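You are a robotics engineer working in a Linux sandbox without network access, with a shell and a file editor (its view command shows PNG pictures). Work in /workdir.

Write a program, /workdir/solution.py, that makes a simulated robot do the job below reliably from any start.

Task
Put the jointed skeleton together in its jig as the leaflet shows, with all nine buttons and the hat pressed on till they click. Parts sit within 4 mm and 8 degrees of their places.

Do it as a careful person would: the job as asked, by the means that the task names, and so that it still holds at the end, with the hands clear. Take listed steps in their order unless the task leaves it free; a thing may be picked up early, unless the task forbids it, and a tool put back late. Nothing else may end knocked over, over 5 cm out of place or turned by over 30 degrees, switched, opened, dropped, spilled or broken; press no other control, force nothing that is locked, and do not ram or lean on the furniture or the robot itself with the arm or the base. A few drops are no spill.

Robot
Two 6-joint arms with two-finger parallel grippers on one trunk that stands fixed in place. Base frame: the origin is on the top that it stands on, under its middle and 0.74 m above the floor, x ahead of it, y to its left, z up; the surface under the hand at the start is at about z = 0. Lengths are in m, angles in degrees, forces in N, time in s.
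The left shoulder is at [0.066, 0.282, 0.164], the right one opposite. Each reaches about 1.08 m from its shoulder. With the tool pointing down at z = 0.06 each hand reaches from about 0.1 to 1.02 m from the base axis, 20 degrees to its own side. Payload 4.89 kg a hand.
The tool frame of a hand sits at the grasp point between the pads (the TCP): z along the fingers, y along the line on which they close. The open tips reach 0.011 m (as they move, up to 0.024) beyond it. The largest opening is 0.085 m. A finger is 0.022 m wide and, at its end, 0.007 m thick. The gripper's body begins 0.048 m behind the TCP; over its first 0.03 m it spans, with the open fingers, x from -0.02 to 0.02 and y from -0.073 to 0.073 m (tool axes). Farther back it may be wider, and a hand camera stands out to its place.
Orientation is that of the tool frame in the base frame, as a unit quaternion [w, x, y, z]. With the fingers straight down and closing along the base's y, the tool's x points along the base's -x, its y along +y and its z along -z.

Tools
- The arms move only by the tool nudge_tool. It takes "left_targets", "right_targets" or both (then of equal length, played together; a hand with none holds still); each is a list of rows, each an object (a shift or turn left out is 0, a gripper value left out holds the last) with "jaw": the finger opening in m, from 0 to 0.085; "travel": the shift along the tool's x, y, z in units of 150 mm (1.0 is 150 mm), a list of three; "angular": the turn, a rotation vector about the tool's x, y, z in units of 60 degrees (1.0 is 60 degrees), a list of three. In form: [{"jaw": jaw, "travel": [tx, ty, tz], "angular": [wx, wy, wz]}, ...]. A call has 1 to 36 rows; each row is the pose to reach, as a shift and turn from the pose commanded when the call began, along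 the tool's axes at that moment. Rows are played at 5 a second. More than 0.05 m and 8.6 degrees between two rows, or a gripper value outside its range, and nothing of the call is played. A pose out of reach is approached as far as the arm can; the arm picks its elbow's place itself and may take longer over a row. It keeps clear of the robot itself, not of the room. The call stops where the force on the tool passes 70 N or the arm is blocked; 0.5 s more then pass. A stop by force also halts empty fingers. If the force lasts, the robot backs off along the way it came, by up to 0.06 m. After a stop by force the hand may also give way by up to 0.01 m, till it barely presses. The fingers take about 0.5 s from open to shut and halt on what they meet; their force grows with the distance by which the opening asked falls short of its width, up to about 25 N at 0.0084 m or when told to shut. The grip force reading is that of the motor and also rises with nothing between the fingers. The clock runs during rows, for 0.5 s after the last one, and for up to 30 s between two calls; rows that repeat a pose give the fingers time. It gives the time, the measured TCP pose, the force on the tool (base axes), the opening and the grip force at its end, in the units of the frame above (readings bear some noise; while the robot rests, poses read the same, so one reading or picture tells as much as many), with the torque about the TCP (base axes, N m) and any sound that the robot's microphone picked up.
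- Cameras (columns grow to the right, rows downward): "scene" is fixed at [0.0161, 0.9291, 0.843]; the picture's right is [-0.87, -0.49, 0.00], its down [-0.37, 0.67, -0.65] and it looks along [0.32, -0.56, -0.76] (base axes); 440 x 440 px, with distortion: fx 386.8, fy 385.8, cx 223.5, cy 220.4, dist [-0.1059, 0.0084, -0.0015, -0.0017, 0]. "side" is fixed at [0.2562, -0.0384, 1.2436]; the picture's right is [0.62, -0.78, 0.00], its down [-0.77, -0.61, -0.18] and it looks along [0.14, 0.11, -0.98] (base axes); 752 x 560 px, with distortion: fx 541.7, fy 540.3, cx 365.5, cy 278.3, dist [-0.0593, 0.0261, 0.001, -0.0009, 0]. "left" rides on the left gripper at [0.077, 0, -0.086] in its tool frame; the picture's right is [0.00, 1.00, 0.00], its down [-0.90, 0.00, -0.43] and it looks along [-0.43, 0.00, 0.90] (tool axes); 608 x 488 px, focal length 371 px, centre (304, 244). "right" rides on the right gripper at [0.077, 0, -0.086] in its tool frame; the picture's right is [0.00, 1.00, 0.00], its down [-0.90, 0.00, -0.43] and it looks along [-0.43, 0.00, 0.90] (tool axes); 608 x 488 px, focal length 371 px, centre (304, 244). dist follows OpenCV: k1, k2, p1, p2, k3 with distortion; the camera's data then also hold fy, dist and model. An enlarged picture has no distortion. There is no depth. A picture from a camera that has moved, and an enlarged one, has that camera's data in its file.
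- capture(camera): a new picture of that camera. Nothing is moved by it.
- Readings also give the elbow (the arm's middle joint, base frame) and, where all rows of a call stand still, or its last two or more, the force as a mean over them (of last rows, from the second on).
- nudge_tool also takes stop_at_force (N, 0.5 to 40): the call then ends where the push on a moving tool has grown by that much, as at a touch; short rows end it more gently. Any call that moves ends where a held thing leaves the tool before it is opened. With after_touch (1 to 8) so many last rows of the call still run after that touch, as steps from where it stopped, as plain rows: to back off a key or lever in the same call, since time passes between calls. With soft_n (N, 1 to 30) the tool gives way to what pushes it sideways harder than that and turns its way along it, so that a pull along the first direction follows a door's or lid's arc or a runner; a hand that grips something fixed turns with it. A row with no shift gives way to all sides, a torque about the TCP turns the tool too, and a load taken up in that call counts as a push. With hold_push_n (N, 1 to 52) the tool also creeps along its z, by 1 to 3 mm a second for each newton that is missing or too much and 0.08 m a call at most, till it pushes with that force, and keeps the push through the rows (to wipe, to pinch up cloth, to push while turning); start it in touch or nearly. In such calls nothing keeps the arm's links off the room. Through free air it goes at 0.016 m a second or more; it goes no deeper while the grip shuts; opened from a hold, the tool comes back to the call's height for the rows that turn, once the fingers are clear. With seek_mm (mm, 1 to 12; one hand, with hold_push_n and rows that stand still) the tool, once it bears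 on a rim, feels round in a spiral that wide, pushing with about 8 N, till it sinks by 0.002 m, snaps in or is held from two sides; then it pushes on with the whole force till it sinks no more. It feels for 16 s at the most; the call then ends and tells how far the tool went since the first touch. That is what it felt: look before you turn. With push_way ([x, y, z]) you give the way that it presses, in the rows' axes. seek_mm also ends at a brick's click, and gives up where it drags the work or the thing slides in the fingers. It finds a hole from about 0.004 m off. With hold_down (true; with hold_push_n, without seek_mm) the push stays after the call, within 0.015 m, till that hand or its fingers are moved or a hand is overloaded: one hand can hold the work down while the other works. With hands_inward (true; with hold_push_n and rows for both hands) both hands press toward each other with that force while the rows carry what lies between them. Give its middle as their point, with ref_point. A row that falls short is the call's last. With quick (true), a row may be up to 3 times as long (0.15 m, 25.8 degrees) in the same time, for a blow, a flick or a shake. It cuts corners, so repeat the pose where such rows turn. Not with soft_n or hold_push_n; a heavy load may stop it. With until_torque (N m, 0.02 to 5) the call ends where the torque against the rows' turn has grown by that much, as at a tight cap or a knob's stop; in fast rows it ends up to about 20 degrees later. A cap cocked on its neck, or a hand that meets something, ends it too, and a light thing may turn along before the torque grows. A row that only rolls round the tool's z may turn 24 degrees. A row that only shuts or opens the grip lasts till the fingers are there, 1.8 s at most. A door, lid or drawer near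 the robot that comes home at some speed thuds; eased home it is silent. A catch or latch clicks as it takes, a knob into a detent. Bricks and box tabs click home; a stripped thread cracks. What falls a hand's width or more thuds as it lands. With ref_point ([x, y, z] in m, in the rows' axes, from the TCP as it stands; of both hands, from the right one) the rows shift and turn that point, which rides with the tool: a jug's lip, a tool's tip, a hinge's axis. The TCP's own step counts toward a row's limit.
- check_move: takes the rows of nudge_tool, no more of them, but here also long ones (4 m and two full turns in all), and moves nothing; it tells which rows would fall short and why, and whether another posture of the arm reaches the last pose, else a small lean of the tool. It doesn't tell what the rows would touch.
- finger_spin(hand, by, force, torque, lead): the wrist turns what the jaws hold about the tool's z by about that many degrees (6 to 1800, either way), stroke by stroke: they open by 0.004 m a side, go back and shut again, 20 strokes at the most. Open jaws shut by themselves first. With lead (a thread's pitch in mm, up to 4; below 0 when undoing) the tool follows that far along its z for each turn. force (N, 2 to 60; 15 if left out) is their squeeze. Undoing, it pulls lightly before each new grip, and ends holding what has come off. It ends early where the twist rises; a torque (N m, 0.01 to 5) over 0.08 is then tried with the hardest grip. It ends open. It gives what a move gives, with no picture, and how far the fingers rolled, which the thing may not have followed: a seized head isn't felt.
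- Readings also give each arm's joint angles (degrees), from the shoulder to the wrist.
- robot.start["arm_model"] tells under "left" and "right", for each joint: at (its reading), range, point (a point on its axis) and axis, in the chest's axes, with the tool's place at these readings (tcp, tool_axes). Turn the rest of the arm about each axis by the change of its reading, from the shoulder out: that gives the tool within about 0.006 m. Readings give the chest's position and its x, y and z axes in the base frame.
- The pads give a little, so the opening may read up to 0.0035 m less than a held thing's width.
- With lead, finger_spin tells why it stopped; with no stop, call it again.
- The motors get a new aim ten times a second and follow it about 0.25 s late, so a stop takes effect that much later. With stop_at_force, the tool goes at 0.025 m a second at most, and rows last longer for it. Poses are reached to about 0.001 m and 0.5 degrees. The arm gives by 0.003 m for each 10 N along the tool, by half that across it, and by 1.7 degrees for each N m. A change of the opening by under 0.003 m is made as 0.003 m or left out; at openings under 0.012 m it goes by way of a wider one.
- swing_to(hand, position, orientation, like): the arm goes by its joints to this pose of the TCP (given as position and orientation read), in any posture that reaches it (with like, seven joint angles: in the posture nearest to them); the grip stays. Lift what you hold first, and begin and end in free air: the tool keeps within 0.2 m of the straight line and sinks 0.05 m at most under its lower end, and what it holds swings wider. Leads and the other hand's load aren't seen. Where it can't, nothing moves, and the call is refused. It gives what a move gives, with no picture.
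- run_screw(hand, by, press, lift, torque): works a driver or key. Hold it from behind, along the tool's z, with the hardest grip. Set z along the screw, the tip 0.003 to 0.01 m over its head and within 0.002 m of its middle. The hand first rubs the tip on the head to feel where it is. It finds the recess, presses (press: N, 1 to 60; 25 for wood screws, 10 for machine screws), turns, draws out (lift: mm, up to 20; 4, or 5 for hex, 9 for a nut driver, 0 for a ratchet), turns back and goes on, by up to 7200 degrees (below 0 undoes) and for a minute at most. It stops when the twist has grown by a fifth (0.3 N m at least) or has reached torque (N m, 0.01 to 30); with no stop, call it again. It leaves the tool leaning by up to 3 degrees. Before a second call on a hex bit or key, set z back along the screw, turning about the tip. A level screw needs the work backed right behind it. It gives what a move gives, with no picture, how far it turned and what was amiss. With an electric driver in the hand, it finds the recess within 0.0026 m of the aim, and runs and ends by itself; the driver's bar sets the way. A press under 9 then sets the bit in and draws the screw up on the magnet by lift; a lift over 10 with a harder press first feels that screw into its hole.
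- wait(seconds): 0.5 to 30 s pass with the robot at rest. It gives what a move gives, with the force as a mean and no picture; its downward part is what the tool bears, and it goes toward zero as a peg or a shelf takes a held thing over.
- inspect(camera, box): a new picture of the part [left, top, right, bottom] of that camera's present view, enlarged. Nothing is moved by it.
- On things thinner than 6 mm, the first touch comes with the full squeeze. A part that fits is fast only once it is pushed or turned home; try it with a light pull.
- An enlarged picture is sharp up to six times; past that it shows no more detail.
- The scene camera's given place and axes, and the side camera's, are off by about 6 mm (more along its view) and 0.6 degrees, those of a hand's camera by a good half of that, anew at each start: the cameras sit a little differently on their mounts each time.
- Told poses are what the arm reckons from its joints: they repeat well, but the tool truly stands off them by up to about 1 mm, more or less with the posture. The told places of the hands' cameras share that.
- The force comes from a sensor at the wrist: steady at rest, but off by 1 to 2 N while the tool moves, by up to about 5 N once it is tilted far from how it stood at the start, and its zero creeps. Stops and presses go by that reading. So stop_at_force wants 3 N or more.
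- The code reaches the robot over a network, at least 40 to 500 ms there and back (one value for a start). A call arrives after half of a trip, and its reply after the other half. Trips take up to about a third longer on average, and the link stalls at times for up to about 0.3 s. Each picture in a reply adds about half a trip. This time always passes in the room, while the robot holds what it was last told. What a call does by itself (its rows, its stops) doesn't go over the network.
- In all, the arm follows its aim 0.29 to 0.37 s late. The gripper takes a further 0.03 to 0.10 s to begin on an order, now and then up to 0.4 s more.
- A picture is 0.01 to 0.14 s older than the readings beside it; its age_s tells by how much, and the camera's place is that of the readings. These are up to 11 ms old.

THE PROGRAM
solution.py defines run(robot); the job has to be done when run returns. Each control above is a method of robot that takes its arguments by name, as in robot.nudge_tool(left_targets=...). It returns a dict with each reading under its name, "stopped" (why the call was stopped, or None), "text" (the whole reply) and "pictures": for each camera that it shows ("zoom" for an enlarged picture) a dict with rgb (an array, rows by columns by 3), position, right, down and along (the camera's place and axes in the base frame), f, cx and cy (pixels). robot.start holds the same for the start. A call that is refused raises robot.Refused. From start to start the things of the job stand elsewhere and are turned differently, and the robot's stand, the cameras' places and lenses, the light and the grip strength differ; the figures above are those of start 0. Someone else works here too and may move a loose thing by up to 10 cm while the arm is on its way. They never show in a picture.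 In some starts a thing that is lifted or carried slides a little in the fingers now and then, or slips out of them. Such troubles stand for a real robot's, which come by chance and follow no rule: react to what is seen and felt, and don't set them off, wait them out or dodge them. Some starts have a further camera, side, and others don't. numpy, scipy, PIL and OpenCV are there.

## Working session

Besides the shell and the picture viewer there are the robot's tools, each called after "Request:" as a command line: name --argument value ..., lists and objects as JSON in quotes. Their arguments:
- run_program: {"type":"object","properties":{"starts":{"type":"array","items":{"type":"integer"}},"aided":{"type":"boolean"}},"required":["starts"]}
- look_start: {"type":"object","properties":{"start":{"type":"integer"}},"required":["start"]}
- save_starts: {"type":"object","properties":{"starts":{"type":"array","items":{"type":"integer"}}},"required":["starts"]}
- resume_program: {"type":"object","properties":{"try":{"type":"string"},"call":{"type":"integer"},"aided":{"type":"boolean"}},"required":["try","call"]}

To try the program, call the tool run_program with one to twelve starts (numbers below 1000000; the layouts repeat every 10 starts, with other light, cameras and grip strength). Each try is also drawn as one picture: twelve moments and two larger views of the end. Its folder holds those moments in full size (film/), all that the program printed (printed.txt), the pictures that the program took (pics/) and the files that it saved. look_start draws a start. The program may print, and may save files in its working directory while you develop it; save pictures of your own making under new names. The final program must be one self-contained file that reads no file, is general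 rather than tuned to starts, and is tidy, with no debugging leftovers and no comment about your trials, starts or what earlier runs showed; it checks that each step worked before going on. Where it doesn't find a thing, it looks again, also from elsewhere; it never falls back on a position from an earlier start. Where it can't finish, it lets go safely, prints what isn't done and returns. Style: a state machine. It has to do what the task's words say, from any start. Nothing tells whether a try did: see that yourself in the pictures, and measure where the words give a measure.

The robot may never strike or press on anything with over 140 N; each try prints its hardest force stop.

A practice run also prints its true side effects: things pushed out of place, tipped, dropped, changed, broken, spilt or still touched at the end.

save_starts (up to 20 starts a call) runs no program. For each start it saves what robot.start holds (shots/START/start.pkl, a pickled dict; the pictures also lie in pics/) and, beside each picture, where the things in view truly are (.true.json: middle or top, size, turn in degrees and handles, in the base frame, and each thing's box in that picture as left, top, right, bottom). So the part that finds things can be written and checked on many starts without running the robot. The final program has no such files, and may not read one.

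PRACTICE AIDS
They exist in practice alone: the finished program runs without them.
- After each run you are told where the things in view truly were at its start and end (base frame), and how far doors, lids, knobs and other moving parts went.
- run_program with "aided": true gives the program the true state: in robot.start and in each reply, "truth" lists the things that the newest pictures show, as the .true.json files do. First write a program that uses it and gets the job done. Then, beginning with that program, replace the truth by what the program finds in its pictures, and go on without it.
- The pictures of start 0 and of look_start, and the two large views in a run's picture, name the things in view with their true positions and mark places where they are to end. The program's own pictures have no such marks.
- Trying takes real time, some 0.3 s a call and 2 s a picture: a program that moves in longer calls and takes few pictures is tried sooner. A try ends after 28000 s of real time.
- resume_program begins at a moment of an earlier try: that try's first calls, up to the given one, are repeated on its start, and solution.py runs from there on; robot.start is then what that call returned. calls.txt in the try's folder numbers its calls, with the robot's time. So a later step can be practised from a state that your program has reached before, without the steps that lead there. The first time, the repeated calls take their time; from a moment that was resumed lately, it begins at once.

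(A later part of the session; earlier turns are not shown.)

Request:
run_program --starts '[0,41,22,3,34,25,6,27,28,9]'

```text
start 0: the program ran to its end; ended at 1212 s after 551 calls; force stops 0; side effects: none; picture: runs/019_start0/film.png
truly, at the start (base frame, m): rib cage middle [0.269, 0.396, 0.011], turned -6.0 degrees; forearm bone middle [0.138, 0.618, 0.011], turned 120.0 degrees; shin bone middle [0.584, 0.629, 0.011], turned -100.0 degrees; forearm bone middle [0.328, -0.19, 0.011], turned 125.0 degrees; shin bone middle [0.445, -0.187, 0.011], turned -165.0 degrees; skull middle [0.105, -0.23, 0.007], turned -104.0 degrees; upper arm bone middle [0.34, 0.672, 0.004], turned 147.0 degrees; thigh bone middle [0.605, 0.53, 0.004], turned 122.0 degrees; upper arm bone middle [0.666, -0.343, 0.004], turned 1.0 degrees; thigh bone middle [0.639, -0.139, 0.004], turned -11.0 degrees; orange button middle [0.39, 0.371, 0.006], turned 164.0 degrees; orange button middle [0.427, 0.415, 0.006], turned 71.0 degrees; orange button middle [0.592, 0.46, 0.006], turned 11.0 degrees; orange button middle [0.449, 0.513, 0.006], turned -9.0 degrees; orange button middle [0.472, -0.414, 0.006], turned -11.0 degrees; orange button middle [0.272, -0.347, 0.006], turned -72.0 degrees
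truly, at the end (base frame, m): rib cage middle [0.345, 0.128, 0.02], turned 0.0 degrees; forearm bone middle [0.448, 0.093, 0.02], turned 14.0 degrees; shin bone middle [0.286, -0.047, 0.02], turned 6.0 degrees; forearm bone middle [0.244, 0.092, 0.02], turned -7.0 degrees; shin bone middle [0.403, -0.047, 0.02], turned -6.0 degrees; skull middle [0.345, 0.227, 0.024], turned 1.0 degrees; upper arm bone middle [0.274, 0.15, 0.021], turned 131.0 degrees; thigh bone middle [0.385, 0.027, 0.021], turned 16.0 degrees; upper arm bone middle [0.415, 0.15, 0.021], turned 48.0 degrees; thigh bone middle [0.305, 0.027, 0.021], turned -17.0 degrees; orange button middle [0.345, 0.194, 0.031], turned 135.0 degrees; orange button middle [0.299, 0.172, 0.031], turned 42.0 degrees; orange button middle [0.249, 0.128, 0.031], turned -49.0 degrees; orange button middle [0.391, 0.172, 0.031], turned -69.0 degrees; orange button middle [0.318, 0.067, 0.031], turned 50.0 degrees; orange button middle [0.374, 0.067, 0.031], turned -43.0 degrees
left knee button: the part is no longer where it was
left knee button: the part is no longer where it was
left knee button: the part is no longer where it was
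left knee button: no part for it is found within reach
Not done: left knee button, right knee button, hat.

start 41: the program did not end by itself; ended at 37928 s after 31032 calls; force stops 0; side effects: none; picture: runs/019_start41/film.png
truly, at the start (base frame, m): rib cage middle [0.194, 0.204, 0.011], turned 55.0 degrees; forearm bone middle [0.199, 0.431, 0.011], turned 47.0 degrees; shin bone middle [0.277, 0.343, 0.011], turned -81.0 degrees; forearm bone middle [0.307, -0.435, 0.011], turned 142.0 degrees; shin bone middle [0.62, -0.597, 0.011], turned -66.0 degrees; skull middle [0.498, -0.711, 0.007], turned -130.0 degrees; upper arm bone middle [0.403, 0.339, 0.004], turned 65.0 degrees; thigh bone middle [0.378, 0.214, 0.004], turned -137.0 degrees; upper arm bone middle [0.298, -0.715, 0.004], turned -65.0 degrees; thigh bone middle [0.57, -0.491, 0.004], turned -37.0 degrees; orange button middle [0.665, 0.193, 0.006], turned -120.0 degrees; orange button middle [0.459, 0.154, 0.006], turned 43.0 degrees; orange button middle [0.297, 0.422, 0.006], turned -138.0 degrees; orange button middle [0.451, 0.193, 0.006], turned -168.0 degrees; orange button middle [0.427, -0.465, 0.006], turned -142.0 degrees; orange button middle [0.146, -0.484, 0.006], turned 142.0 degrees
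truly, at the end (base frame, m): rib cage middle [0.295, -0.121, 0.02], turned 0.0 degrees; forearm bone middle [0.399, -0.156, 0.02], turned 14.0 degrees; shin bone middle [0.499, 0.27, 0.011], turned -124.0 degrees; forearm bone middle [0.195, -0.157, 0.02], turned -8.0 degrees; shin bone middle [0.62, -0.597, 0.011], turned -66.0 degrees; skull middle [0.498, -0.711, 0.007], turned -130.0 degrees; upper arm bone middle [0.403, 0.339, 0.004], turned 65.0 degrees; thigh bone middle [0.378, 0.214, 0.004], turned -137.0 degrees; upper arm bone middle [0.298, -0.715, 0.004], turned -65.0 degrees; thigh bone middle [0.57, -0.491, 0.004], turned -37.0 degrees; orange button middle [0.459, 0.154, 0.006], turned 43.0 degrees; orange button middle [0.297, 0.422, 0.006], turned -138.0 degrees; orange button middle [0.451, 0.193, 0.006], turned -168.0 degrees; orange button middle [0.427, -0.465, 0.006], turned -142.0 degrees; orange button middle [0.146, -0.484, 0.006], turned 142.0 degrees; orange button middle [0.404, -0.522, 0.006], turned 60.0 degrees

start 22: the program ran to its end; ended at 1322 s after 584 calls; force stops 0; side effects: none; picture: runs/019_start22/film.png
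truly, at the start (base frame, m): rib cage middle [0.238, 0.418, 0.011], turned 112.0 degrees; forearm bone middle [0.565, 0.362, 0.011], turned 147.0 degrees; shin bone middle [0.486, 0.533, 0.011], turned -122.0 degrees; forearm bone middle [0.599, -0.44, 0.011], turned -6.0 degrees; shin bone middle [0.248, -0.247, 0.011], turned 83.0 degrees; skull middle [0.168, -0.099, 0.007], turned 138.0 degrees; upper arm bone middle [0.232, 0.629, 0.004], turned -158.0 degrees; thigh bone middle [0.45, 0.403, 0.004], turned 143.0 degrees; upper arm bone middle [0.502, -0.045, 0.004], turned 173.0 degrees; thigh bone middle [0.59, -0.349, 0.004], turned 99.0 degrees; orange button middle [0.6, 0.452, 0.006], turned 163.0 degrees; orange button middle [0.355, 0.601, 0.006], turned -14.0 degrees; orange button middle [0.353, 0.538, 0.006], turned -155.0 degrees; orange button middle [0.367, 0.398, 0.006], turned 118.0 degrees; orange button middle [0.475, -0.293, 0.006], turned -151.0 degrees; orange button middle [0.238, -0.299, 0.006], turned 10.0 degrees
truly, at the end (base frame, m): rib cage middle [0.345, 0.129, 0.02], turned 0.0 degrees; forearm bone middle [0.448, 0.092, 0.02], turned 14.0 degrees; shin bone middle [0.286, -0.046, 0.02], turned 6.0 degrees; forearm bone middle [0.244, 0.092, 0.02], turned -8.0 degrees; shin bone middle [0.404, -0.046, 0.02], turned -6.0 degrees; skull middle [0.346, 0.227, 0.024], turned -1.0 degrees; upper arm bone middle [0.274, 0.15, 0.021], turned 132.0 degrees; thigh bone middle [0.305, 0.028, 0.021], turned 163.0 degrees; upper arm bone middle [0.416, 0.15, 0.021], turned -133.0 degrees; thigh bone middle [0.385, 0.028, 0.021], turned -163.0 degrees; orange button middle [0.317, 0.067, 0.031], turned 105.0 degrees; orange button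 middle [0.44, 0.127, 0.031], turned -104.0 degrees; orange button middle [0.249, 0.128, 0.031], turned 115.0 degrees; orange button middle [0.391, 0.173, 0.031], turned 118.0 degrees; orange button middle [0.475, -0.293, 0.006], turned -151.0 degrees; orange button middle [0.373, 0.067, 0.031], turned 41.0 degrees
left shin: the fingers didn't close on the part
left shin: the part is no longer where it was
right upper arm: the fingers met something on the way down
left knee button: the part is no longer where it was
left knee button: the fingers didn't close on the part
left knee button: the left arm fell short
left knee button: the left arm fell short
left knee button: the left arm fell short
left knee button: the left arm fell short
Not done: left knee button, right knee button, hat.

start 3: the program ran to its end; ended at 1609 s after 905 calls; force stops 0; side effects: none; picture: runs/019_start3/film.png
truly, at the start (base frame, m): rib cage middle [0.073, 0.272, 0.011], turned 73.0 degrees; forearm bone middle [0.392, 0.367, 0.011], turned 143.0 degrees; shin bone middle [0.216, 0.465, 0.011], turned -63.0 degrees; forearm bone middle [0.29, -0.264, 0.011], turned 1.0 degrees; shin bone middle [0.444, -0.493, 0.011], turned -138.0 degrees; skull middle [0.177, -0.249, 0.007], turned 158.0 degrees; upper arm bone middle [0.422, 0.566, 0.004], turned -81.0 degrees; thigh bone middle [0.615, 0.481, 0.004], turned 24.0 degrees; upper arm bone middle [0.464, -0.225, 0.004], turned -24.0 degrees; thigh bone middle [0.441, -0.384, 0.004], turned 108.0 degrees; orange button middle [0.487, 0.311, 0.006], turned -154.0 degrees; orange button middle [0.662, 0.301, 0.006], turned 15.0 degrees; orange button middle [0.474, 0.201, 0.006], turned -60.0 degrees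; orange button middle [0.248, 0.385, 0.006], turned 131.0 degrees; orange button middle [0.439, 0.083, 0.006], turned 99.0 degrees; orange button middle [0.304, -0.188, 0.006], turned 149.0 degrees
truly, at the end (base frame, m): rib cage middle [0.296, 0.078, 0.02], turned 0.0 degrees; forearm bone middle [0.399, 0.043, 0.02], turned 13.0 degrees; shin bone middle [0.237, -0.097, 0.02], turned 6.0 degrees; forearm bone middle [0.195, 0.041, 0.02], turned -8.0 degrees; shin bone middle [0.353, -0.096, 0.02], turned -6.0 degrees; skull middle [0.295, 0.176, 0.024], turned 2.0 degrees; upper arm bone middle [0.366, 0.099, 0.021], turned -132.0 degrees; thigh bone middle [0.255, -0.023, 0.021], turned -17.0 degrees; upper arm bone middle [0.225, 0.099, 0.021], turned -48.0 degrees; thigh bone middle [0.335, -0.023, 0.021], turned 17.0 degrees; orange button middle [0.296, 0.143, 0.031], turned 175.0 degrees; orange button middle [0.243, -0.062, 0.031], turned -45.0 degrees; orange button middle [0.25, 0.121, 0.031], turned -90.0 degrees; orange button middle [0.391, 0.078, 0.031], turned 100.0 degrees; orange button middle [0.323, 0.016, 0.031], turned 102.0 degrees; orange button middle [0.342, 0.121, 0.031], turned -178.0 degrees
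rib cage: the part is no longer where it was
right shin: stopped in row 3 (right hand): the held thing left the tool; the commanded pose is now the measured one
right thigh: the part doesn't go down on its seat
left knee button: the part is no longer where it was
left knee button: the part isn't in its place
left knee button: no part for it is found within reach
Not done: left knee button, right knee button, hat.

start 34: the program ran to its end; ended at 857 s after 515 calls; force stops 0; side effects: none; picture: runs/019_start34/film.png
truly, at the start (base frame, m): rib cage middle [0.27, 0.407, 0.011], turned -108.0 degrees; forearm bone middle [0.39, 0.622, 0.011], turned 117.0 degrees; shin bone middle [0.243, 0.562, 0.011], turned -169.0 degrees; forearm bone middle [0.584, -0.156, 0.011], turned -64.0 degrees; shin bone middle [0.459, -0.314, 0.011], turned 162.0 degrees; skull middle [0.223, -0.248, 0.007], turned -120.0 degrees; upper arm bone middle [0.583, 0.436, 0.004], turned 152.0 degrees; thigh bone middle [0.453, 0.407, 0.004], turned -31.0 degrees; upper arm bone middle [0.158, -0.069, 0.004], turned -98.0 degrees; thigh bone middle [0.359, -0.181, 0.004], turned -66.0 degrees; orange button middle [0.514, 0.508, 0.006], turned -107.0 degrees; orange button middle [0.498, 0.171, 0.006], turned -143.0 degrees; orange button middle [0.421, 0.558, 0.006], turned 73.0 degrees; orange button middle [0.523, 0.351, 0.006], turned -175.0 degrees; orange button middle [0.519, -0.024, 0.006], turned 49.0 degrees; orange button middle [0.446, -0.163, 0.006], turned 49.0 degrees
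truly, at the end (base frame, m): rib cage middle [0.345, 0.128, 0.02], turned 1.0 degrees; forearm bone middle [0.245, 0.092, 0.02], turned -7.0 degrees; shin bone middle [0.287, -0.047, 0.02], turned 6.0 degrees; forearm bone middle [0.449, 0.093, 0.02], turned 14.0 degrees; shin bone middle [0.403, -0.047, 0.02], turned -5.0 degrees; skull middle [0.344, 0.227, 0.024], turned 0.0 degrees; upper arm bone middle [0.274, 0.15, 0.021], turned 132.0 degrees; thigh bone middle [0.306, 0.027, 0.021], turned -17.0 degrees; upper arm bone middle [0.416, 0.15, 0.021], turned -132.0 degrees; thigh bone middle [0.385, 0.028, 0.021], turned -164.0 degrees; orange button middle [0.514, 0.508, 0.006], turned -107.0 degrees; orange button middle [0.498, 0.171, 0.006], turned -143.0 degrees; orange button middle [0.421, 0.558, 0.006], turned 73.0 degrees; orange button middle [0.523, 0.351, 0.006], turned -175.0 degrees; orange button middle [0.519, -0.024, 0.006], turned 49.0 degrees; orange button middle [0.446, -0.163, 0.006], turned 49.0 degrees
rib cage: the part is no longer where it was
right thigh: the part doesn't go down on its seat
skull: the part doesn't lie right in the fingers
skull: the part doesn't lie right in the fingers
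skull: the part doesn't lie right in the fingers
skull: the part doesn't lie right in the fingers
skull: the part doesn't lie right in the fingers
skull: the part doesn't lie right in the fingers
skull: the part doesn't lie right in the fingers
skull: the part doesn't lie right in the fingers
skull: the part doesn't lie right in the fingers
skull: the part doesn't lie right in the fingers
Not done: skull, neck button, left shoulder button, right shoulder button, left elbow button, right elbow button, left hip button, right hip button, left knee button, right knee button, hat.

start 25: the program ran to its end; ended at 2085 s after 1022 calls; force stops 0; side effects: none; picture: runs/019_start25/film.png
truly, at the start (base frame, m): rib cage middle [0.242, 0.457, 0.011], turned 150.0 degrees; forearm bone middle [0.622, 0.404, 0.011], turned 45.0 degrees; shin bone middle [0.638, 0.582, 0.011], turned -173.0 degrees; forearm bone middle [0.094, -0.269, 0.011], turned -49.0 degrees; shin bone middle [0.299, -0.36, 0.011], turned -75.0 degrees; skull middle [0.295, -0.238, 0.007], turned -37.0 degrees; upper arm bone middle [0.178, 0.644, 0.004], turned 148.0 degrees; thigh bone middle [0.481, 0.535, 0.004], turned 152.0 degrees; upper arm bone middle [0.282, -0.444, 0.004], turned -55.0 degrees; thigh bone middle [0.464, -0.216, 0.004], turned 172.0 degrees; orange button middle [0.397, 0.485, 0.006], turned -23.0 degrees; orange button middle [0.356, 0.524, 0.006], turned -82.0 degrees; orange button middle [0.449, 0.68, 0.006], turned 119.0 degrees; orange button middle [0.533, -0.26, 0.006], turned -35.0 degrees; orange button middle [0.431, -0.342, 0.006], turned -168.0 degrees; orange button middle [0.648, -0.154, 0.006], turned -95.0 degrees
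truly, at the end (base frame, m): rib cage middle [0.345, 0.128, 0.02], turned -1.0 degrees; forearm bone middle [0.244, 0.092, 0.02], turned -8.0 degrees; shin bone middle [0.286, -0.047, 0.02], turned 6.0 degrees; forearm bone middle [0.449, 0.093, 0.02], turned 14.0 degrees; shin bone middle [0.403, -0.046, 0.02], turned -6.0 degrees; skull middle [0.345, 0.226, 0.024], turned 0.0 degrees; upper arm bone middle [0.274, 0.15, 0.021], turned -49.0 degrees; thigh bone middle [0.304, 0.027, 0.021], turned 163.0 degrees; upper arm bone middle [0.416, 0.149, 0.021], turned 49.0 degrees; thigh bone middle [0.384, 0.027, 0.021], turned -163.0 degrees; orange button middle [0.317, 0.066, 0.031], turned -83.0 degrees; orange button middle [0.441, 0.128, 0.031], turned -142.0 degrees; orange button middle [0.373, 0.066, 0.031], turned 28.0 degrees; orange button middle [0.249, 0.128, 0.031], turned -58.0 degrees; orange button middle [0.293, -0.012, 0.031], turned -31.0 degrees; orange button middle [0.346, 0.193, 0.031], turned -109.0 degrees
rib cage: stopped in row 11 (left hand): the held thing left the tool; the commanded pose is now the measured one
rib cage: the fingers met something on the way down
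rib cage: the fingers met something on the way down
rib cage: the fingers met something on the way down
right forearm: the fingers didn't close on the part
right forearm: the part is no longer where it was
right knee button: the part is no longer where it was
right knee button: the part isn't in its place
right knee button: the part is no longer where it was
right knee button: no part for it is found within reach
Not done: right knee button, hat.

start 6: the program ran to its end; ended at 1059 s after 535 calls; force stops 0; side effects: none; picture: runs/019_start6/film.png
truly, at the start (base frame, m): rib cage middle [0.216, 0.405, 0.011], turned 99.0 degrees; forearm bone middle [0.248, 0.626, 0.011], turned 161.0 degrees; shin bone middle [0.482, 0.48, 0.011], turned -81.0 degrees; forearm bone middle [0.292, -0.192, 0.011], turned -11.0 degrees; shin bone middle [0.504, -0.402, 0.011], turned 23.0 degrees; skull middle [0.568, -0.193, 0.007], turned -63.0 degrees; upper arm bone middle [0.489, 0.572, 0.004], turned 10.0 degrees; thigh bone middle [0.449, 0.382, 0.004], turned 27.0 degrees; upper arm bone middle [0.546, -0.273, 0.004], turned 77.0 degrees; thigh bone middle [0.404, -0.211, 0.004], turned 174.0 degrees; orange button middle [0.381, 0.382, 0.006], turned 44.0 degrees; orange button middle [0.541, 0.414, 0.006], turned -92.0 degrees; orange button middle [0.666, 0.496, 0.006], turned -164.0 degrees; orange button middle [0.613, 0.457, 0.006], turned 98.0 degrees; orange button middle [0.502, -0.323, 0.006], turned -140.0 degrees; orange button middle [0.365, -0.483, 0.006], turned 162.0 degrees
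truly, at the end (base frame, m): rib cage middle [0.345, 0.129, 0.02], turned 0.0 degrees; forearm bone middle [0.449, 0.093, 0.02], turned 14.0 degrees; shin bone middle [0.287, -0.046, 0.02], turned 6.0 degrees; forearm bone middle [0.244, 0.093, 0.02], turned -8.0 degrees; shin bone middle [0.403, -0.046, 0.02], turned -6.0 degrees; skull middle [0.345, 0.228, 0.024], turned 1.0 degrees; upper arm bone middle [0.416, 0.15, 0.021], turned -132.0 degrees; thigh bone middle [0.305, 0.028, 0.021], turned -17.0 degrees; upper arm bone middle [0.275, 0.151, 0.021], turned 131.0 degrees; thigh bone middle [0.385, 0.028, 0.021], turned -163.0 degrees; orange button middle [0.346, 0.194, 0.031], turned 14.0 degrees; orange button middle [0.344, 0.195, 0.042], turned -1.0 degrees; orange button middle [0.666, 0.496, 0.006], turned -164.0 degrees; orange button middle [0.613, 0.457, 0.006], turned 98.0 degrees; orange button middle [0.502, -0.323, 0.006], turned -140.0 degrees; orange button middle [0.365, -0.483, 0.006], turned 162.0 degrees
rib cage: the part doesn't lie right in the fingers
rib cage: stopped in row 9 (right hand): the held thing left the tool; the commanded pose is now the measured one
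left forearm: the part is no longer where it was
neck button: the part isn't in its place
neck button: the part doesn't lie right in the fingers
neck button: the part doesn't lie right in the fingers
neck button: the part doesn't go down on its seat
neck button: the part doesn't lie right in the fingers
neck button: the part doesn't lie right in the fingers
neck button: the part doesn't lie right in the fingers
neck button: the part doesn't lie right in the fingers
neck button: the part doesn't lie right in the fingers
neck button: the part doesn't lie right in the fingers
Not done: neck button, left shoulder button, right shoulder button, left elbow button, right elbow button, left hip button, right hip button, left knee button, right knee button, hat.

start 27: the program ran to its end; ended at 1265 s after 712 calls; force stops 0; side effects: none; picture: runs/019_start27/film.png
truly, at the start (base frame, m): rib cage middle [0.311, 0.555, 0.011], turned 42.0 degrees; forearm bone middle [0.434, 0.395, 0.011], turned -74.0 degrees; shin bone middle [0.62, 0.569, 0.011], turned -82.0 degrees; forearm bone middle [0.313, -0.232, 0.011], turned 1.0 degrees; shin bone middle [0.647, -0.24, 0.011], turned -162.0 degrees; skull middle [0.154, -0.053, 0.007], turned 100.0 degrees; upper arm bone middle [0.449, 0.502, 0.004], turned 160.0 degrees; thigh bone middle [0.527, 0.551, 0.004], turned -15.0 degrees; upper arm bone middle [0.334, -0.408, 0.004], turned 0.0 degrees; thigh bone middle [0.507, -0.318, 0.004], turned 142.0 degrees; orange button middle [0.51, 0.233, 0.006], turned -150.0 degrees; orange button middle [0.198, 0.389, 0.006], turned 3.0 degrees; orange button middle [0.683, 0.367, 0.006], turned 80.0 degrees; orange button middle [0.59, 0.484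, 0.006], turned -131.0 degrees; orange button middle [0.521, -0.433, 0.006], turned 58.0 degrees; orange button middle [0.412, -0.292, 0.006], turned -170.0 degrees
truly, at the end (base frame, m): rib cage middle [0.345, 0.128, 0.02], turned -1.0 degrees; forearm bone middle [0.244, 0.092, 0.02], turned -9.0 degrees; shin bone middle [0.287, -0.045, 0.02], turned 5.0 degrees; forearm bone middle [0.449, 0.093, 0.02], turned 13.0 degrees; shin bone middle [0.404, -0.046, 0.02], turned -6.0 degrees; skull middle [0.345, 0.227, 0.024], turned 0.0 degrees; upper arm bone middle [0.416, 0.15, 0.021], turned 49.0 degrees; thigh bone middle [0.305, 0.028, 0.021], turned -16.0 degrees; upper arm bone middle [0.275, 0.15, 0.021], turned 132.0 degrees; thigh bone middle [0.385, 0.028, 0.021], turned -162.0 degrees; orange button middle [0.345, 0.194, 0.031], turned -157.0 degrees; orange button middle [0.198, 0.389, 0.006], turned 3.0 degrees; orange button middle [0.683, 0.367, 0.006], turned 80.0 degrees; orange button middle [0.299, 0.172, 0.031], turned 78.0 degrees; orange button middle [0.316, 0.067, 0.032], turned 30.0 degrees; orange button middle [0.441, 0.128, 0.031], turned -140.0 degrees
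right upper arm: the part doesn't go down on its seat
left shoulder button: the part doesn't lie right in the fingers
left shoulder button: the part doesn't lie right in the fingers
left shoulder button: the part doesn't lie right in the fingers
left shoulder button: the part doesn't lie right in the fingers
left elbow button: the part doesn't lie right in the fingers
left hip button: the part doesn't lie right in the fingers
left hip button: the part doesn't lie right in the fingers
left hip button: the part doesn't lie right in the fingers
left hip button: the part doesn't lie right in the fingers
left hip button: the part doesn't lie right in the fingers
left hip button: the part doesn't lie right in the fingers
left hip button: the part doesn't lie right in the fingers
left hip button: the part doesn't lie right in the fingers
left hip button: the part doesn't lie right in the fingers
left hip button: the part doesn't lie right in the fingers
Not done: left hip button, right hip button, left knee button, right knee button, hat.

start 28: the program ran to its end; ended at 998 s after 520 calls; force stops 0; side effects: none; picture: runs/019_start28/film.png
truly, at the start (base frame, m): rib cage middle [0.362, 0.426, 0.011], turned -91.0 degrees; forearm bone middle [0.49, 0.635, 0.011], turned 93.0 degrees; shin bone middle [0.218, 0.523, 0.011], turned -50.0 degrees; forearm bone middle [0.118, -0.099, 0.011], turned -65.0 degrees; shin bone middle [0.276, -0.395, 0.011], turned 57.0 degrees; skull middle [0.447, -0.163, 0.007], turned -29.0 degrees; upper arm bone middle [0.645, 0.468, 0.004], turned 47.0 degrees; thigh bone middle [0.486, 0.342, 0.004], turned 13.0 degrees; upper arm bone middle [0.503, -0.297, 0.004], turned -67.0 degrees; thigh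 bone middle [0.612, -0.432, 0.004], turned -129.0 degrees; orange button middle [0.506, 0.196, 0.006], turned -67.0 degrees; orange button middle [0.163, 0.383, 0.006], turned 88.0 degrees; orange button middle [0.309, 0.554, 0.006], turned 3.0 degrees; orange button middle [0.517, 0.423, 0.006], turned 39.0 degrees; orange button middle [0.645, -0.319, 0.006], turned -82.0 degrees; orange button middle [0.516, 0.0, 0.006], turned -122.0 degrees
truly, at the end (base frame, m): rib cage middle [0.344, 0.128, 0.02], turned 0.0 degrees; forearm bone middle [0.245, 0.092, 0.02], turned -8.0 degrees; shin bone middle [0.286, -0.047, 0.02], turned 6.0 degrees; forearm bone middle [0.449, 0.094, 0.02], turned 14.0 degrees; shin bone middle [0.404, -0.047, 0.02], turned -6.0 degrees; skull middle [0.345, 0.226, 0.024], turned -1.0 degrees; upper arm bone middle [0.274, 0.15, 0.021], turned -48.0 degrees; thigh bone middle [0.304, 0.028, 0.021], turned -17.0 degrees; upper arm bone middle [0.415, 0.15, 0.021], turned 50.0 degrees; thigh bone middle [0.385, 0.027, 0.021], turned -162.0 degrees; orange button middle [0.506, 0.196, 0.006], turned -67.0 degrees; orange button middle [0.164, 0.383, 0.006], turned 89.0 degrees; orange button middle [0.44, 0.129, 0.031], turned -87.0 degrees; orange button middle [0.316, 0.067, 0.031], turned 7.0 degrees; orange button middle [0.645, -0.319, 0.006], turned -82.0 degrees; orange button middle [0.25, 0.128, 0.031], turned -92.0 degrees
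left elbow button: the part doesn't lie right in the fingers
left elbow button: the part doesn't lie right in the fingers
left hip button: the part doesn't lie right in the fingers
right hip button: there is no free spot on the table
right hip button: there is no free spot on the table
right hip button: there is no free spot on the table
right hip button: there is no free spot on the table
right hip button: there is no free spot on the table
right hip button: there is no free spot on the table
right hip button: there is no free spot on the table
right hip button: there is no free spot on the table
right hip button: there is no free spot on the table
right hip button: there is no free spot on the table
Not done: right hip button, left knee button, right knee button, hat.

start 9: the program ran to its end; ended at 1281 s after 670 calls; force stops 0; side effects: none; picture: runs/019_start9/film.png
truly, at the start (base frame, m): rib cage middle [0.272, 0.412, 0.011], turned -13.0 degrees; forearm bone middle [0.513, 0.17, 0.011], turned 17.0 degrees; shin bone middle [0.67, 0.352, 0.011], turned -157.0 degrees; forearm bone middle [0.599, -0.349, 0.011], turned -35.0 degrees; shin bone middle [0.654, -0.463, 0.011], turned -72.0 degrees; skull middle [0.392, -0.211, 0.007], turned -89.0 degrees; upper arm bone middle [0.581, 0.41, 0.004], turned 35.0 degrees; thigh bone middle [0.561, 0.327, 0.004], turned 87.0 degrees; upper arm bone middle [0.291, -0.284, 0.004], turned 162.0 degrees; thigh bone middle [0.39, -0.367, 0.004], turned 97.0 degrees; orange button middle [0.49, 0.423, 0.006], turned -22.0 degrees; orange button middle [0.427, 0.34, 0.006], turned -67.0 degrees; orange button middle [0.612, 0.487, 0.006], turned 78.0 degrees; orange button middle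 [0.467, 0.481, 0.006], turned -135.0 degrees; orange button middle [0.174, -0.242, 0.006], turned 5.0 degrees; orange button middle [0.454, -0.297, 0.006], turned 4.0 degrees
truly, at the end (base frame, m): rib cage middle [0.344, 0.079, 0.02], turned 0.0 degrees; forearm bone middle [0.448, 0.044, 0.02], turned 14.0 degrees; shin bone middle [0.286, -0.096, 0.02], turned 6.0 degrees; forearm bone middle [0.245, 0.042, 0.02], turned -8.0 degrees; skull middle [0.345, 0.177, 0.024], turned -2.0 degrees; upper arm bone middle [0.415, 0.101, 0.021], turned 48.0 degrees; thigh bone middle [0.385, -0.022, 0.021], turned 17.0 degrees; upper arm bone middle [0.274, 0.1, 0.021], turned -47.0 degrees; thigh bone middle [0.305, -0.022, 0.021], turned 164.0 degrees; orange button middle [0.372, 0.018, 0.031], turned -82.0 degrees; orange button middle [0.344, 0.145, 0.031], turned -98.0 degrees; orange button middle [0.39, 0.123, 0.031], turned 21.0 degrees; orange button middle [0.298, 0.123, 0.031], turned 167.0 degrees; orange button middle [0.316, 0.018, 0.031], turned 33.0 degrees; orange button middle [0.25, 0.078, 0.031], turned -55.0 degrees; orange button middle [0.439, 0.078, 0.031], turned 130.0 degrees
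right forearm: the part doesn't lie right in the fingers
left shin: stopped in row 5 (left hand): the held thing left the tool; the commanded pose is now the measured one
left upper arm: the part doesn't go down on its seat
left upper arm: the part doesn't go down on its seat
left elbow button: the part doesn't lie right in the fingers
right hip button: the part is no longer where it was
right hip button: the fingers didn't close on the part
left knee button: the part is no longer where it was
left knee button: the part is no longer where it was
left knee button: no part for it is found within reach
Not done: left knee button, right knee button, hat.
```

```bash
cd /workdir; grep -h -A1 "^survey" runs/019_start*/log.txt | grep -v '^--' | sed 's/\[(.left.*//' | paste - - | cut -c1-200; echo; grep -E "^\[|^!!" runs/019_start41/log.txt | sed -n '4,9p' | cut -c1-160; for s in 0 9; do echo "== $s"; grep -E "^\[|^!!|search" runs/019_start$s/log.txt | tail -9 | cut -c1-160; done
```

```text
survey 217.2 578s jig (343.6,193.9,0.0 y0.2 t0.0) leaflet (551.4,180.4,0.0 y-0.1 t0.0) wall 0.7880000000000001 	  counts {'button': 7}
survey 231.1 584s jig (345.9,193.9,0.0 y-0.4 t0.0) leaflet (563.0,63.8,0.0 y-2.1 t0.0) wall 0.7900000000000001 	  counts {'button': 7}
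survey 241.1 648s jig (345.5,194.1,0.0 y-0.1 t0.0) leaflet (571.6,115.2,0.0 y-2.9 t0.0) wall 0.7900000000000001 	  counts {'button': 7}
survey 211.9 523s jig (343.9,194.5,0.0 y0.3 t0.0) leaflet (567.3,111.5,0.0 y0.4 t0.0) wall 0.7880000000000001 	  counts {'button': 7}
survey 240.7 634s jig (346.2,193.4,0.0 y-0.4 t0.0) leaflet (554.0,77.9,0.0 y-1.6 t0.0) wall 0.7900000000000001 	  counts {'button': 7}
survey 213.0 630s jig (295.3,144.0,0.0 y-0.2 t0.0) leaflet (520.8,48.8,0.0 y-0.4 t0.0) wall 0.7380000000000001 	  counts complete
survey 205.1 607s jig (345.1,192.8,0.0 y-0.1 t0.0) leaflet (566.0,113.9,0.0 y-2.3 t0.0) wall 0.7880000000000001 	  counts {'button': 5}
survey 180.2 534s jig (294.7,-55.9,0.0 y0.1 t0.0) leaflet (509.3,-177.4,0.0 y-6.0 t0.0) wall 0.7380000000000001 	  counts {'button': 8}
survey 219.1 548s jig (344.2,194.1,0.0 y0.5 t0.0) leaflet (524.7,95.8,0.0 y-1.1 t0.0) wall 0.7900000000000001 	  counts complete
survey 208.7 623s jig (344.6,143.5,0.0 y0.4 t0.0) leaflet (574.1,65.7,0.0 y3.2 t0.0) wall 0.7880000000000001 	  counts {'button': 6}

[328.2s @131 627s] right forearm: left at (354.0,474.5,0.0 y46.7 t0.0) direct=True lean=0 w=14 idle=60.0 cost=1.7
[357.9s @156 648s] left shin: left at (310.6,336.6,-0.0 y-81.3 t0.0) direct=False lean=15 w=14 idle=60.0 cost=9.8
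[386.6s @172 670s] left shin: left at (351.8,398.8,0.0 y143.8 t0.0) direct=False lean=0 w=14 idle=60.0 cost=8.4
[405.9s @189 686s] left shin: left at (351.9,398.7,0.0 y144.1 t0.0) direct=False lean=0 w=14 idle=60.0 cost=8.4
[423.2s @202 699s] left shin: left at (375.5,415.0,0.0 y-170.4 t0.0) direct=False lean=0 w=14 idle=60.0 cost=8.6
[442.6s @218 715s] left shin: left at (375.9,415.0,0.0 y-169.9 t0.0) direct=False lean=0 w=14 idle=60.0 cost=8.6
== 0
!! #512 left knee button: the part is no longer where it was
  search -> choose
[1166.2s @530 1635s] left knee button: left at (-43.6,769.6,15.6 y-0.4 t7.9) direct=False lean=0 w=16 idle=60.0 cost=8.4 ASKEW
!! #533 left knee button: the part is no longer where it was
[1187.3s @539 1665s] left knee button: left at (8.2,801.0,13.4 y-0.0 t2.1) direct=False lean=0 w=16 idle=60.0 cost=8.4 ASKEW
!! #542 left knee button: the part is no longer where it was
!! #548 left knee button: no part for it is found within reach
  search -> finish
!! #551 Not done: left knee button, right knee button, hat.
== 9
  search -> choose
[1156.1s @633 1731s] left knee button: left at (-45.3,776.1,5.6 y-1.0 t13.0) direct=False lean=0 w=16 idle=60.0 cost=8.3 ASKEW
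!! #636 left knee button: the part is no longer where it was
  search -> choose
  search -> choose
  search -> choose
!! #668 left knee button: no part for it is found within reach
  search -> finish
!! #670 Not done: left knee button, right knee button, hat.
```

```bash
cd /workdir; ls; ls runs | tail -15; wc -l src/*.py dev/*.py; cat build.sh
```

```text
build.sh
dev
pics
runs
shots
solution.py
src
start0
014_start0
015_start0
016_start0
017_start0
018_start0
019_start0
019_start22
019_start25
019_start27
019_start28
019_start3
019_start34
019_start41
019_start6
019_start9
   88 src/00_head.py
  148 src/10_parts.py
  217 src/20_vision.py
  156 src/30_model.py
  132 src/40_arm.py
   62 src/50_grips.py
   89 src/55_table.py
  399 src/60_job.py
   52 dev/base.py
    8 dev/crop.py
   75 dev/debug.py
   29 dev/fit2.py
   34 dev/fitcoll.py
   27 dev/fitshape.py
    9 dev/grid.py
   29 dev/kin.py
   30 dev/lib.py
   21 dev/meas.py
   25 dev/mkresume.py
    9 dev/ortho.py
   19 dev/polar.py
    8 dev/show.py
    7 dev/t_model.py
   11 dev/t_survey.py
    6 dev/truth.py
 1690 total
#!/bin/sh
cd /workdir
if [ "$1" = final ]; then cat src/*.py > solution.py; else cat src/*.py dev/debug.py $1 > solution.py; fi
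python3 -c "import ast;ast.parse(open('/workdir/solution.py').read())" && wc -l solution.py
```

```bash
cd /workdir; cat src/00_head.py src/10_parts.py
```

```text
"""Assembles the jointed skeleton in its jig, in the order of the leaflet.

Lengths are in metres (the drawings of the parts in millimetres), angles in degrees, and a pose is a
4 x 4 matrix in the base frame.
"""
from collections import Counter
from copy import copy
from dataclasses import dataclass

import cv2
import numpy as np
from scipy.spatial.transform import Rotation

MM = 0.001


# ---------------------------------------------------------------- geometry

def turn(axis, angle):
    """Pose (or stack of poses) turned about the x, y or z axis."""
    angle = np.radians(angle)
    i, j = {"x": (1, 2), "y": (2, 0), "z": (0, 1)}[axis]
    pose = np.broadcast_to(np.eye(4), np.shape(angle) + (4, 4)).copy()
    pose[..., i, i] = pose[..., j, j] = np.cos(angle)
    pose[..., j, i] = np.sin(angle)
    pose[..., i, j] = -np.sin(angle)
    return pose


def shift(x, y, z):
    pose = np.eye(4)
    pose[:3, 3] = x, y, z
    return pose


def flat(x, y, z, yaw):
    """Pose of something that lies level."""
    return shift(x, y, z) @ turn("z", yaw)


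def twist(step):
    """Pose from a shift and a rotation vector in radians."""
    pose = shift(*step[:3])
    pose[:3, :3] = Rotation.from_rotvec(step[3:6]).as_matrix()
    return pose


def untwist(pose):
    return np.r_[pose[:3, 3], Rotation.from_matrix(pose[:3, :3]).as_rotvec()]


def inverse(pose):
    return np.linalg.inv(pose)


def apply(pose, points):
    return np.asarray(points) @ pose[:3, :3].T + pose[:3, 3]


def yaw_of(pose):
    return np.degrees(np.arctan2(pose[1, 0], pose[0, 0]))


def tilt_of(pose):
    return np.degrees(np.arccos(np.clip(pose[2, 2], -1, 1)))


def angle_between(a, b):
    return np.degrees(np.linalg.norm(untwist(inverse(a) @ b)[3:]))


def distance(a, b):
    """Horizontal distance of two poses."""
    return np.linalg.norm(a[:2, 3] - b[:2, 3])


def wrap(angle):
    return (angle + 180) % 360 - 180


def segment_distance(points, start, end):
    way = end - start
    part = ((points - start) * way).sum(-1) / np.maximum((way * way).sum(-1), 1e-12)
    return np.linalg.norm(points - start - np.clip(part, 0, 1)[..., None] * way, axis=-1)


DOWN = turn("y", 180)



# ---------------------------------------------------------------- the parts

PLATE, PEG_TOP, JIG_TOP = 8 * MM, 22 * MM, 8.9 * MM
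COMPASS = turn("z", np.arange(0, 360, 2.0))[:, :2, 0]


def pair(u, v, radius):
    return [(u, v, radius), (-u, v, radius)]


class Shape:
    """A flat part, drawn as a union of convex hulls of circles (u, v, radius), with its origin on its underside."""

    def __init__(self, name, hulls, tint="pale", height=PLATE, pegs=(), peg_top=PEG_TOP, symmetry=1, printed=False,
                 lean=np.eye(4)):
        self.name, self.tint, self.height, self.symmetry = name, tint, height, symmetry
        self.wall = 0 if printed else height
        self.hulls = [np.array(hull, float) * MM for hull in hulls]
        self.bounds = [(hull[:, :2] @ COMPASS.T + hull[:, 2:]).max(0) for hull in self.hulls]
        self.pegs = np.array([(u * MM, v * MM, peg_top) for u, v in pegs]).reshape(-1, 3)
        self.top = peg_top if pegs else height
        rims = [self.rim_of(hull) for hull in self.hulls]
        self.solids = [prism(points[::2], 0, height) for points, _ in rims]
        self.solids += [prism(peg[:2] + 3.2 * MM * COMPASS[::20], height, peg_top) for peg in self.pegs]
        points, normals = (np.concatenate(column) for column in zip(*rims))
        outer = np.sort(self.hull_gaps(points), 0)[1:].min(0, initial=1.0) > 0.6 * MM
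        outer &= points[:, 0] * lean[2, 0] < 0.08        # of a leaning board only the foot is looked for
        self.rim = apply(lean, np.c_[points[outer], np.full(outer.sum(), height)])
        self.normals = apply(lean, np.c_[normals[outer], np.zeros(outer.sum())])
        self.tangents = np.cross(self.normals, lean[:3, 2])
        self.level = self.rim[:, 2] < height + 0.01
        self.middle = (self.rim[self.level].min(0) + self.rim[self.level].max(0)) / 2
        self.radius = np.linalg.norm(self.rim[self.level] - self.middle, axis=1).max()

    @staticmethod
    def rim_of(hull):
        """Points a millimetre apart round a hull, and their outward normals."""
        farthest = hull[(hull[:, :2] @ COMPASS.T + hull[:, 2:]).argmax(0)]
        corners = farthest[:, :2] + farthest[:, 2:] * COMPASS
        corners = np.r_[corners, corners[:1]]
        run = np.r_[0, np.cumsum(np.linalg.norm(np.diff(corners, axis=0), axis=1))]
        steps = np.linspace(0, run[-1], round(run[-1] / MM), endpoint=False)
        points = np.stack([np.interp(steps, run, corners[:, i]) for i in (0, 1)], 1)
        along = np.roll(points, -1, 0) - np.roll(points, 1, 0)
        return points, along[:, ::-1] * (1, -1) / np.linalg.norm(along, axis=1, keepdims=True)

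    def hull_gaps(self, points):
        reach = points[..., :2] @ COMPASS.T
        return np.array([(reach - bound).max(-1) for bound in self.bounds])

    def gap(self, points):
        """How far points of the part's own frame lie outside its outline (below 0: inside)."""
        return self.hull_gaps(points).min(0)


def prism(points, low, high):
    return np.concatenate([np.c_[points, np.full(len(points), z)] for z in (low, high)])


def link_bone(name, length):
    ends = [[(0, length / 2, 11)], [(0, -length / 2, 11)]]
    return Shape(name, ends + [[(0, length / 2, 6.85), (0, -length / 2, 6.85)]], symmetry=2)


def shin_bone(name, toe):
    return Shape(name, [[(0, 0, 11)], [(0, 0, 6.8), (0, -67, 6.8)], [(0, -69, 9), (toe, -73, 5.5)]], pegs=[(0, 0)])


RIB_CAGE = Shape(
    "rib cage",
    [[(0, 0, 11)], [(46, -22, 11)], [(-46, -22, 11)], [(0, -8, 8), (0, -120, 8)],
     pair(37, -21, 6) + pair(34.6, -57.4, 6) + pair(16, -71, 13), pair(28, -127, 11) + pair(23, -116, 6) + [(0, -132, 10)]],
    pegs=[(0, 0), (46, -22), (-46, -22), (28, -127), (-28, -127)])
FOREARM = Shape(
    "forearm",
    [[(0, 0, 11)], [(0, 0, 6.8), (0, -55, 6.8)], [(0, -60, 11.5)], [(0, -79, 3.5), (0, -60, 5)]]
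    + [[(14.1 * s, -72.6, 3.1), (8.1 * s, -60.5, 3.1)] for s in (1, -1)]
    + [[(6.9 * s, -77.6, 3.3), (4 * s, -60.5, 5)] for s in (1, -1)],
    pegs=[(0, 0)])
LEFT_SHIN, RIGHT_SHIN = shin_bone("left shin", -26), shin_bone("right shin", 26)
UPPER_ARM, THIGH = link_bone("upper arm", 66), link_bone("thigh", 82)
SKULL = Shape("skull", [[(0, 0, 11)], [(0, 0, 7), (0, 20, 7)], [(0, 50, 27)] + pair(7.7, 23.1, 8.3)],
              pegs=[(0, 68)], peg_top=14 * MM)
HAT = Shape("hat", [pair(24, -2, 4.2), pair(15, 2, 0.1) + pair(16.9, 29.9, 0.1)], tint="purple")
BUTTON = Shape("button", [[(0, 0, 8)]], tint="orange", height=9.3 * MM, symmetry=360)
KIT = {RIB_CAGE: 1, FOREARM: 2, LEFT_SHIN: 1, RIGHT_SHIN: 1, UPPER_ARM: 2, THIGH: 2, SKULL: 1, BUTTON: 9, HAT: 1}


def slot(u, v, yaw):
    return flat(u * MM, v * MM, JIG_TOP, yaw)


SLOTS = {                                               # the places printed on the jig; sides as the leaflet shows them
    "rib cage": (RIB_CAGE, slot(0, 0, 0)),
    "left forearm": (FOREARM, slot(-95, -66.3, -8)), "right forearm": (FOREARM, slot(95, -66.3, 14)),
    "left shin": (LEFT_SHIN, slot(-52, -205.4, 6)), "right shin": (RIGHT_SHIN, slot(52, -205.4, -6))}
JOINTS = {                                              # the part that bears a joint's peg, and which of its pegs
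    "neck": ("rib cage", 0), "left shoulder": ("rib cage", 2), "right shoulder": ("rib cage", 1),
    "left elbow": ("left forearm", 0), "right elbow": ("right forearm", 0),
    "left hip": ("rib cage", 4), "right hip": ("rib cage", 3),
    "left knee": ("left shin", 0), "right knee": ("right shin", 0)}
LINKS = {f"{side} {shape.name}": (shape, f"{side} {upper}", f"{side} {lower}")
         for shape, upper, lower in ((UPPER_ARM, "shoulder", "elbow"), (THIGH, "hip", "knee")) for side in ("left", "right")}
STEPS = {**{name: entry[0] for name, entry in (SLOTS | LINKS).items()}, "skull": SKULL,
         **{f"{joint} button": BUTTON for joint in JOINTS}, "hat": HAT}


def jig_print(*names):
    hulls = [np.c_[apply(SLOTS[name][1], hull * (1, 1, 0))[:, :2], hull[:, 2]] for name in names for hull in SLOTS[name][0].hulls]
    return Shape("jig", [hull / MM for hull in hulls], height=JIG_TOP, printed=True)


JIG, PRINTS = jig_print(*SLOTS), {name: jig_print(name) for name in SLOTS}
JIG_PLATE = Shape("jig's plate", [pair(135, 125, 0.5) + pair(135, -313, 0.5)], height=JIG_TOP)

LEAFLET_WIDTH, LEAFLET_HEIGHT, LEAFLET_SLOPE = 0.426, 0.305, 60
LEAFLET = Shape("leaflet", [[(x / MM, y / MM, 0.1) for x in (0, LEAFLET_HEIGHT) for y in (-LEAFLET_WIDTH / 2, LEAFLET_WIDTH / 2)]],
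                height=2 * MM, printed=True, lean=turn("y", -LEAFLET_SLOPE))
LEAFLET.solids = [np.r_[apply(turn("y", -LEAFLET_SLOPE), LEAFLET.solids[0]), LEAFLET.solids[0] * (0.62, 1, 1)]]


@dataclass(eq=False)
class Thing:
    shape: Shape
    pose: np.ndarray
    match: float = 1.0                                  # how much of its outline in view a picture confirmed
    share: float = 1.0                                  # how much of its outline was in view
    askew: bool = False                                 # it doesn't lie flat on the table

    @property
    def trust(self):
        return self.match * self.share ** 0.4

    @property
    def middle(self):
        return apply(self.pose, self.shape.middle)

    def gap(self, points):
        return self.shape.gap(apply(inverse(self.pose), points))

    def overlaps(self, other):
        return (self.gap(other.outline) < MM).mean() > 0.25

    @property
    def outline(self):
        return apply(self.pose, self.shape.rim[::4])
```

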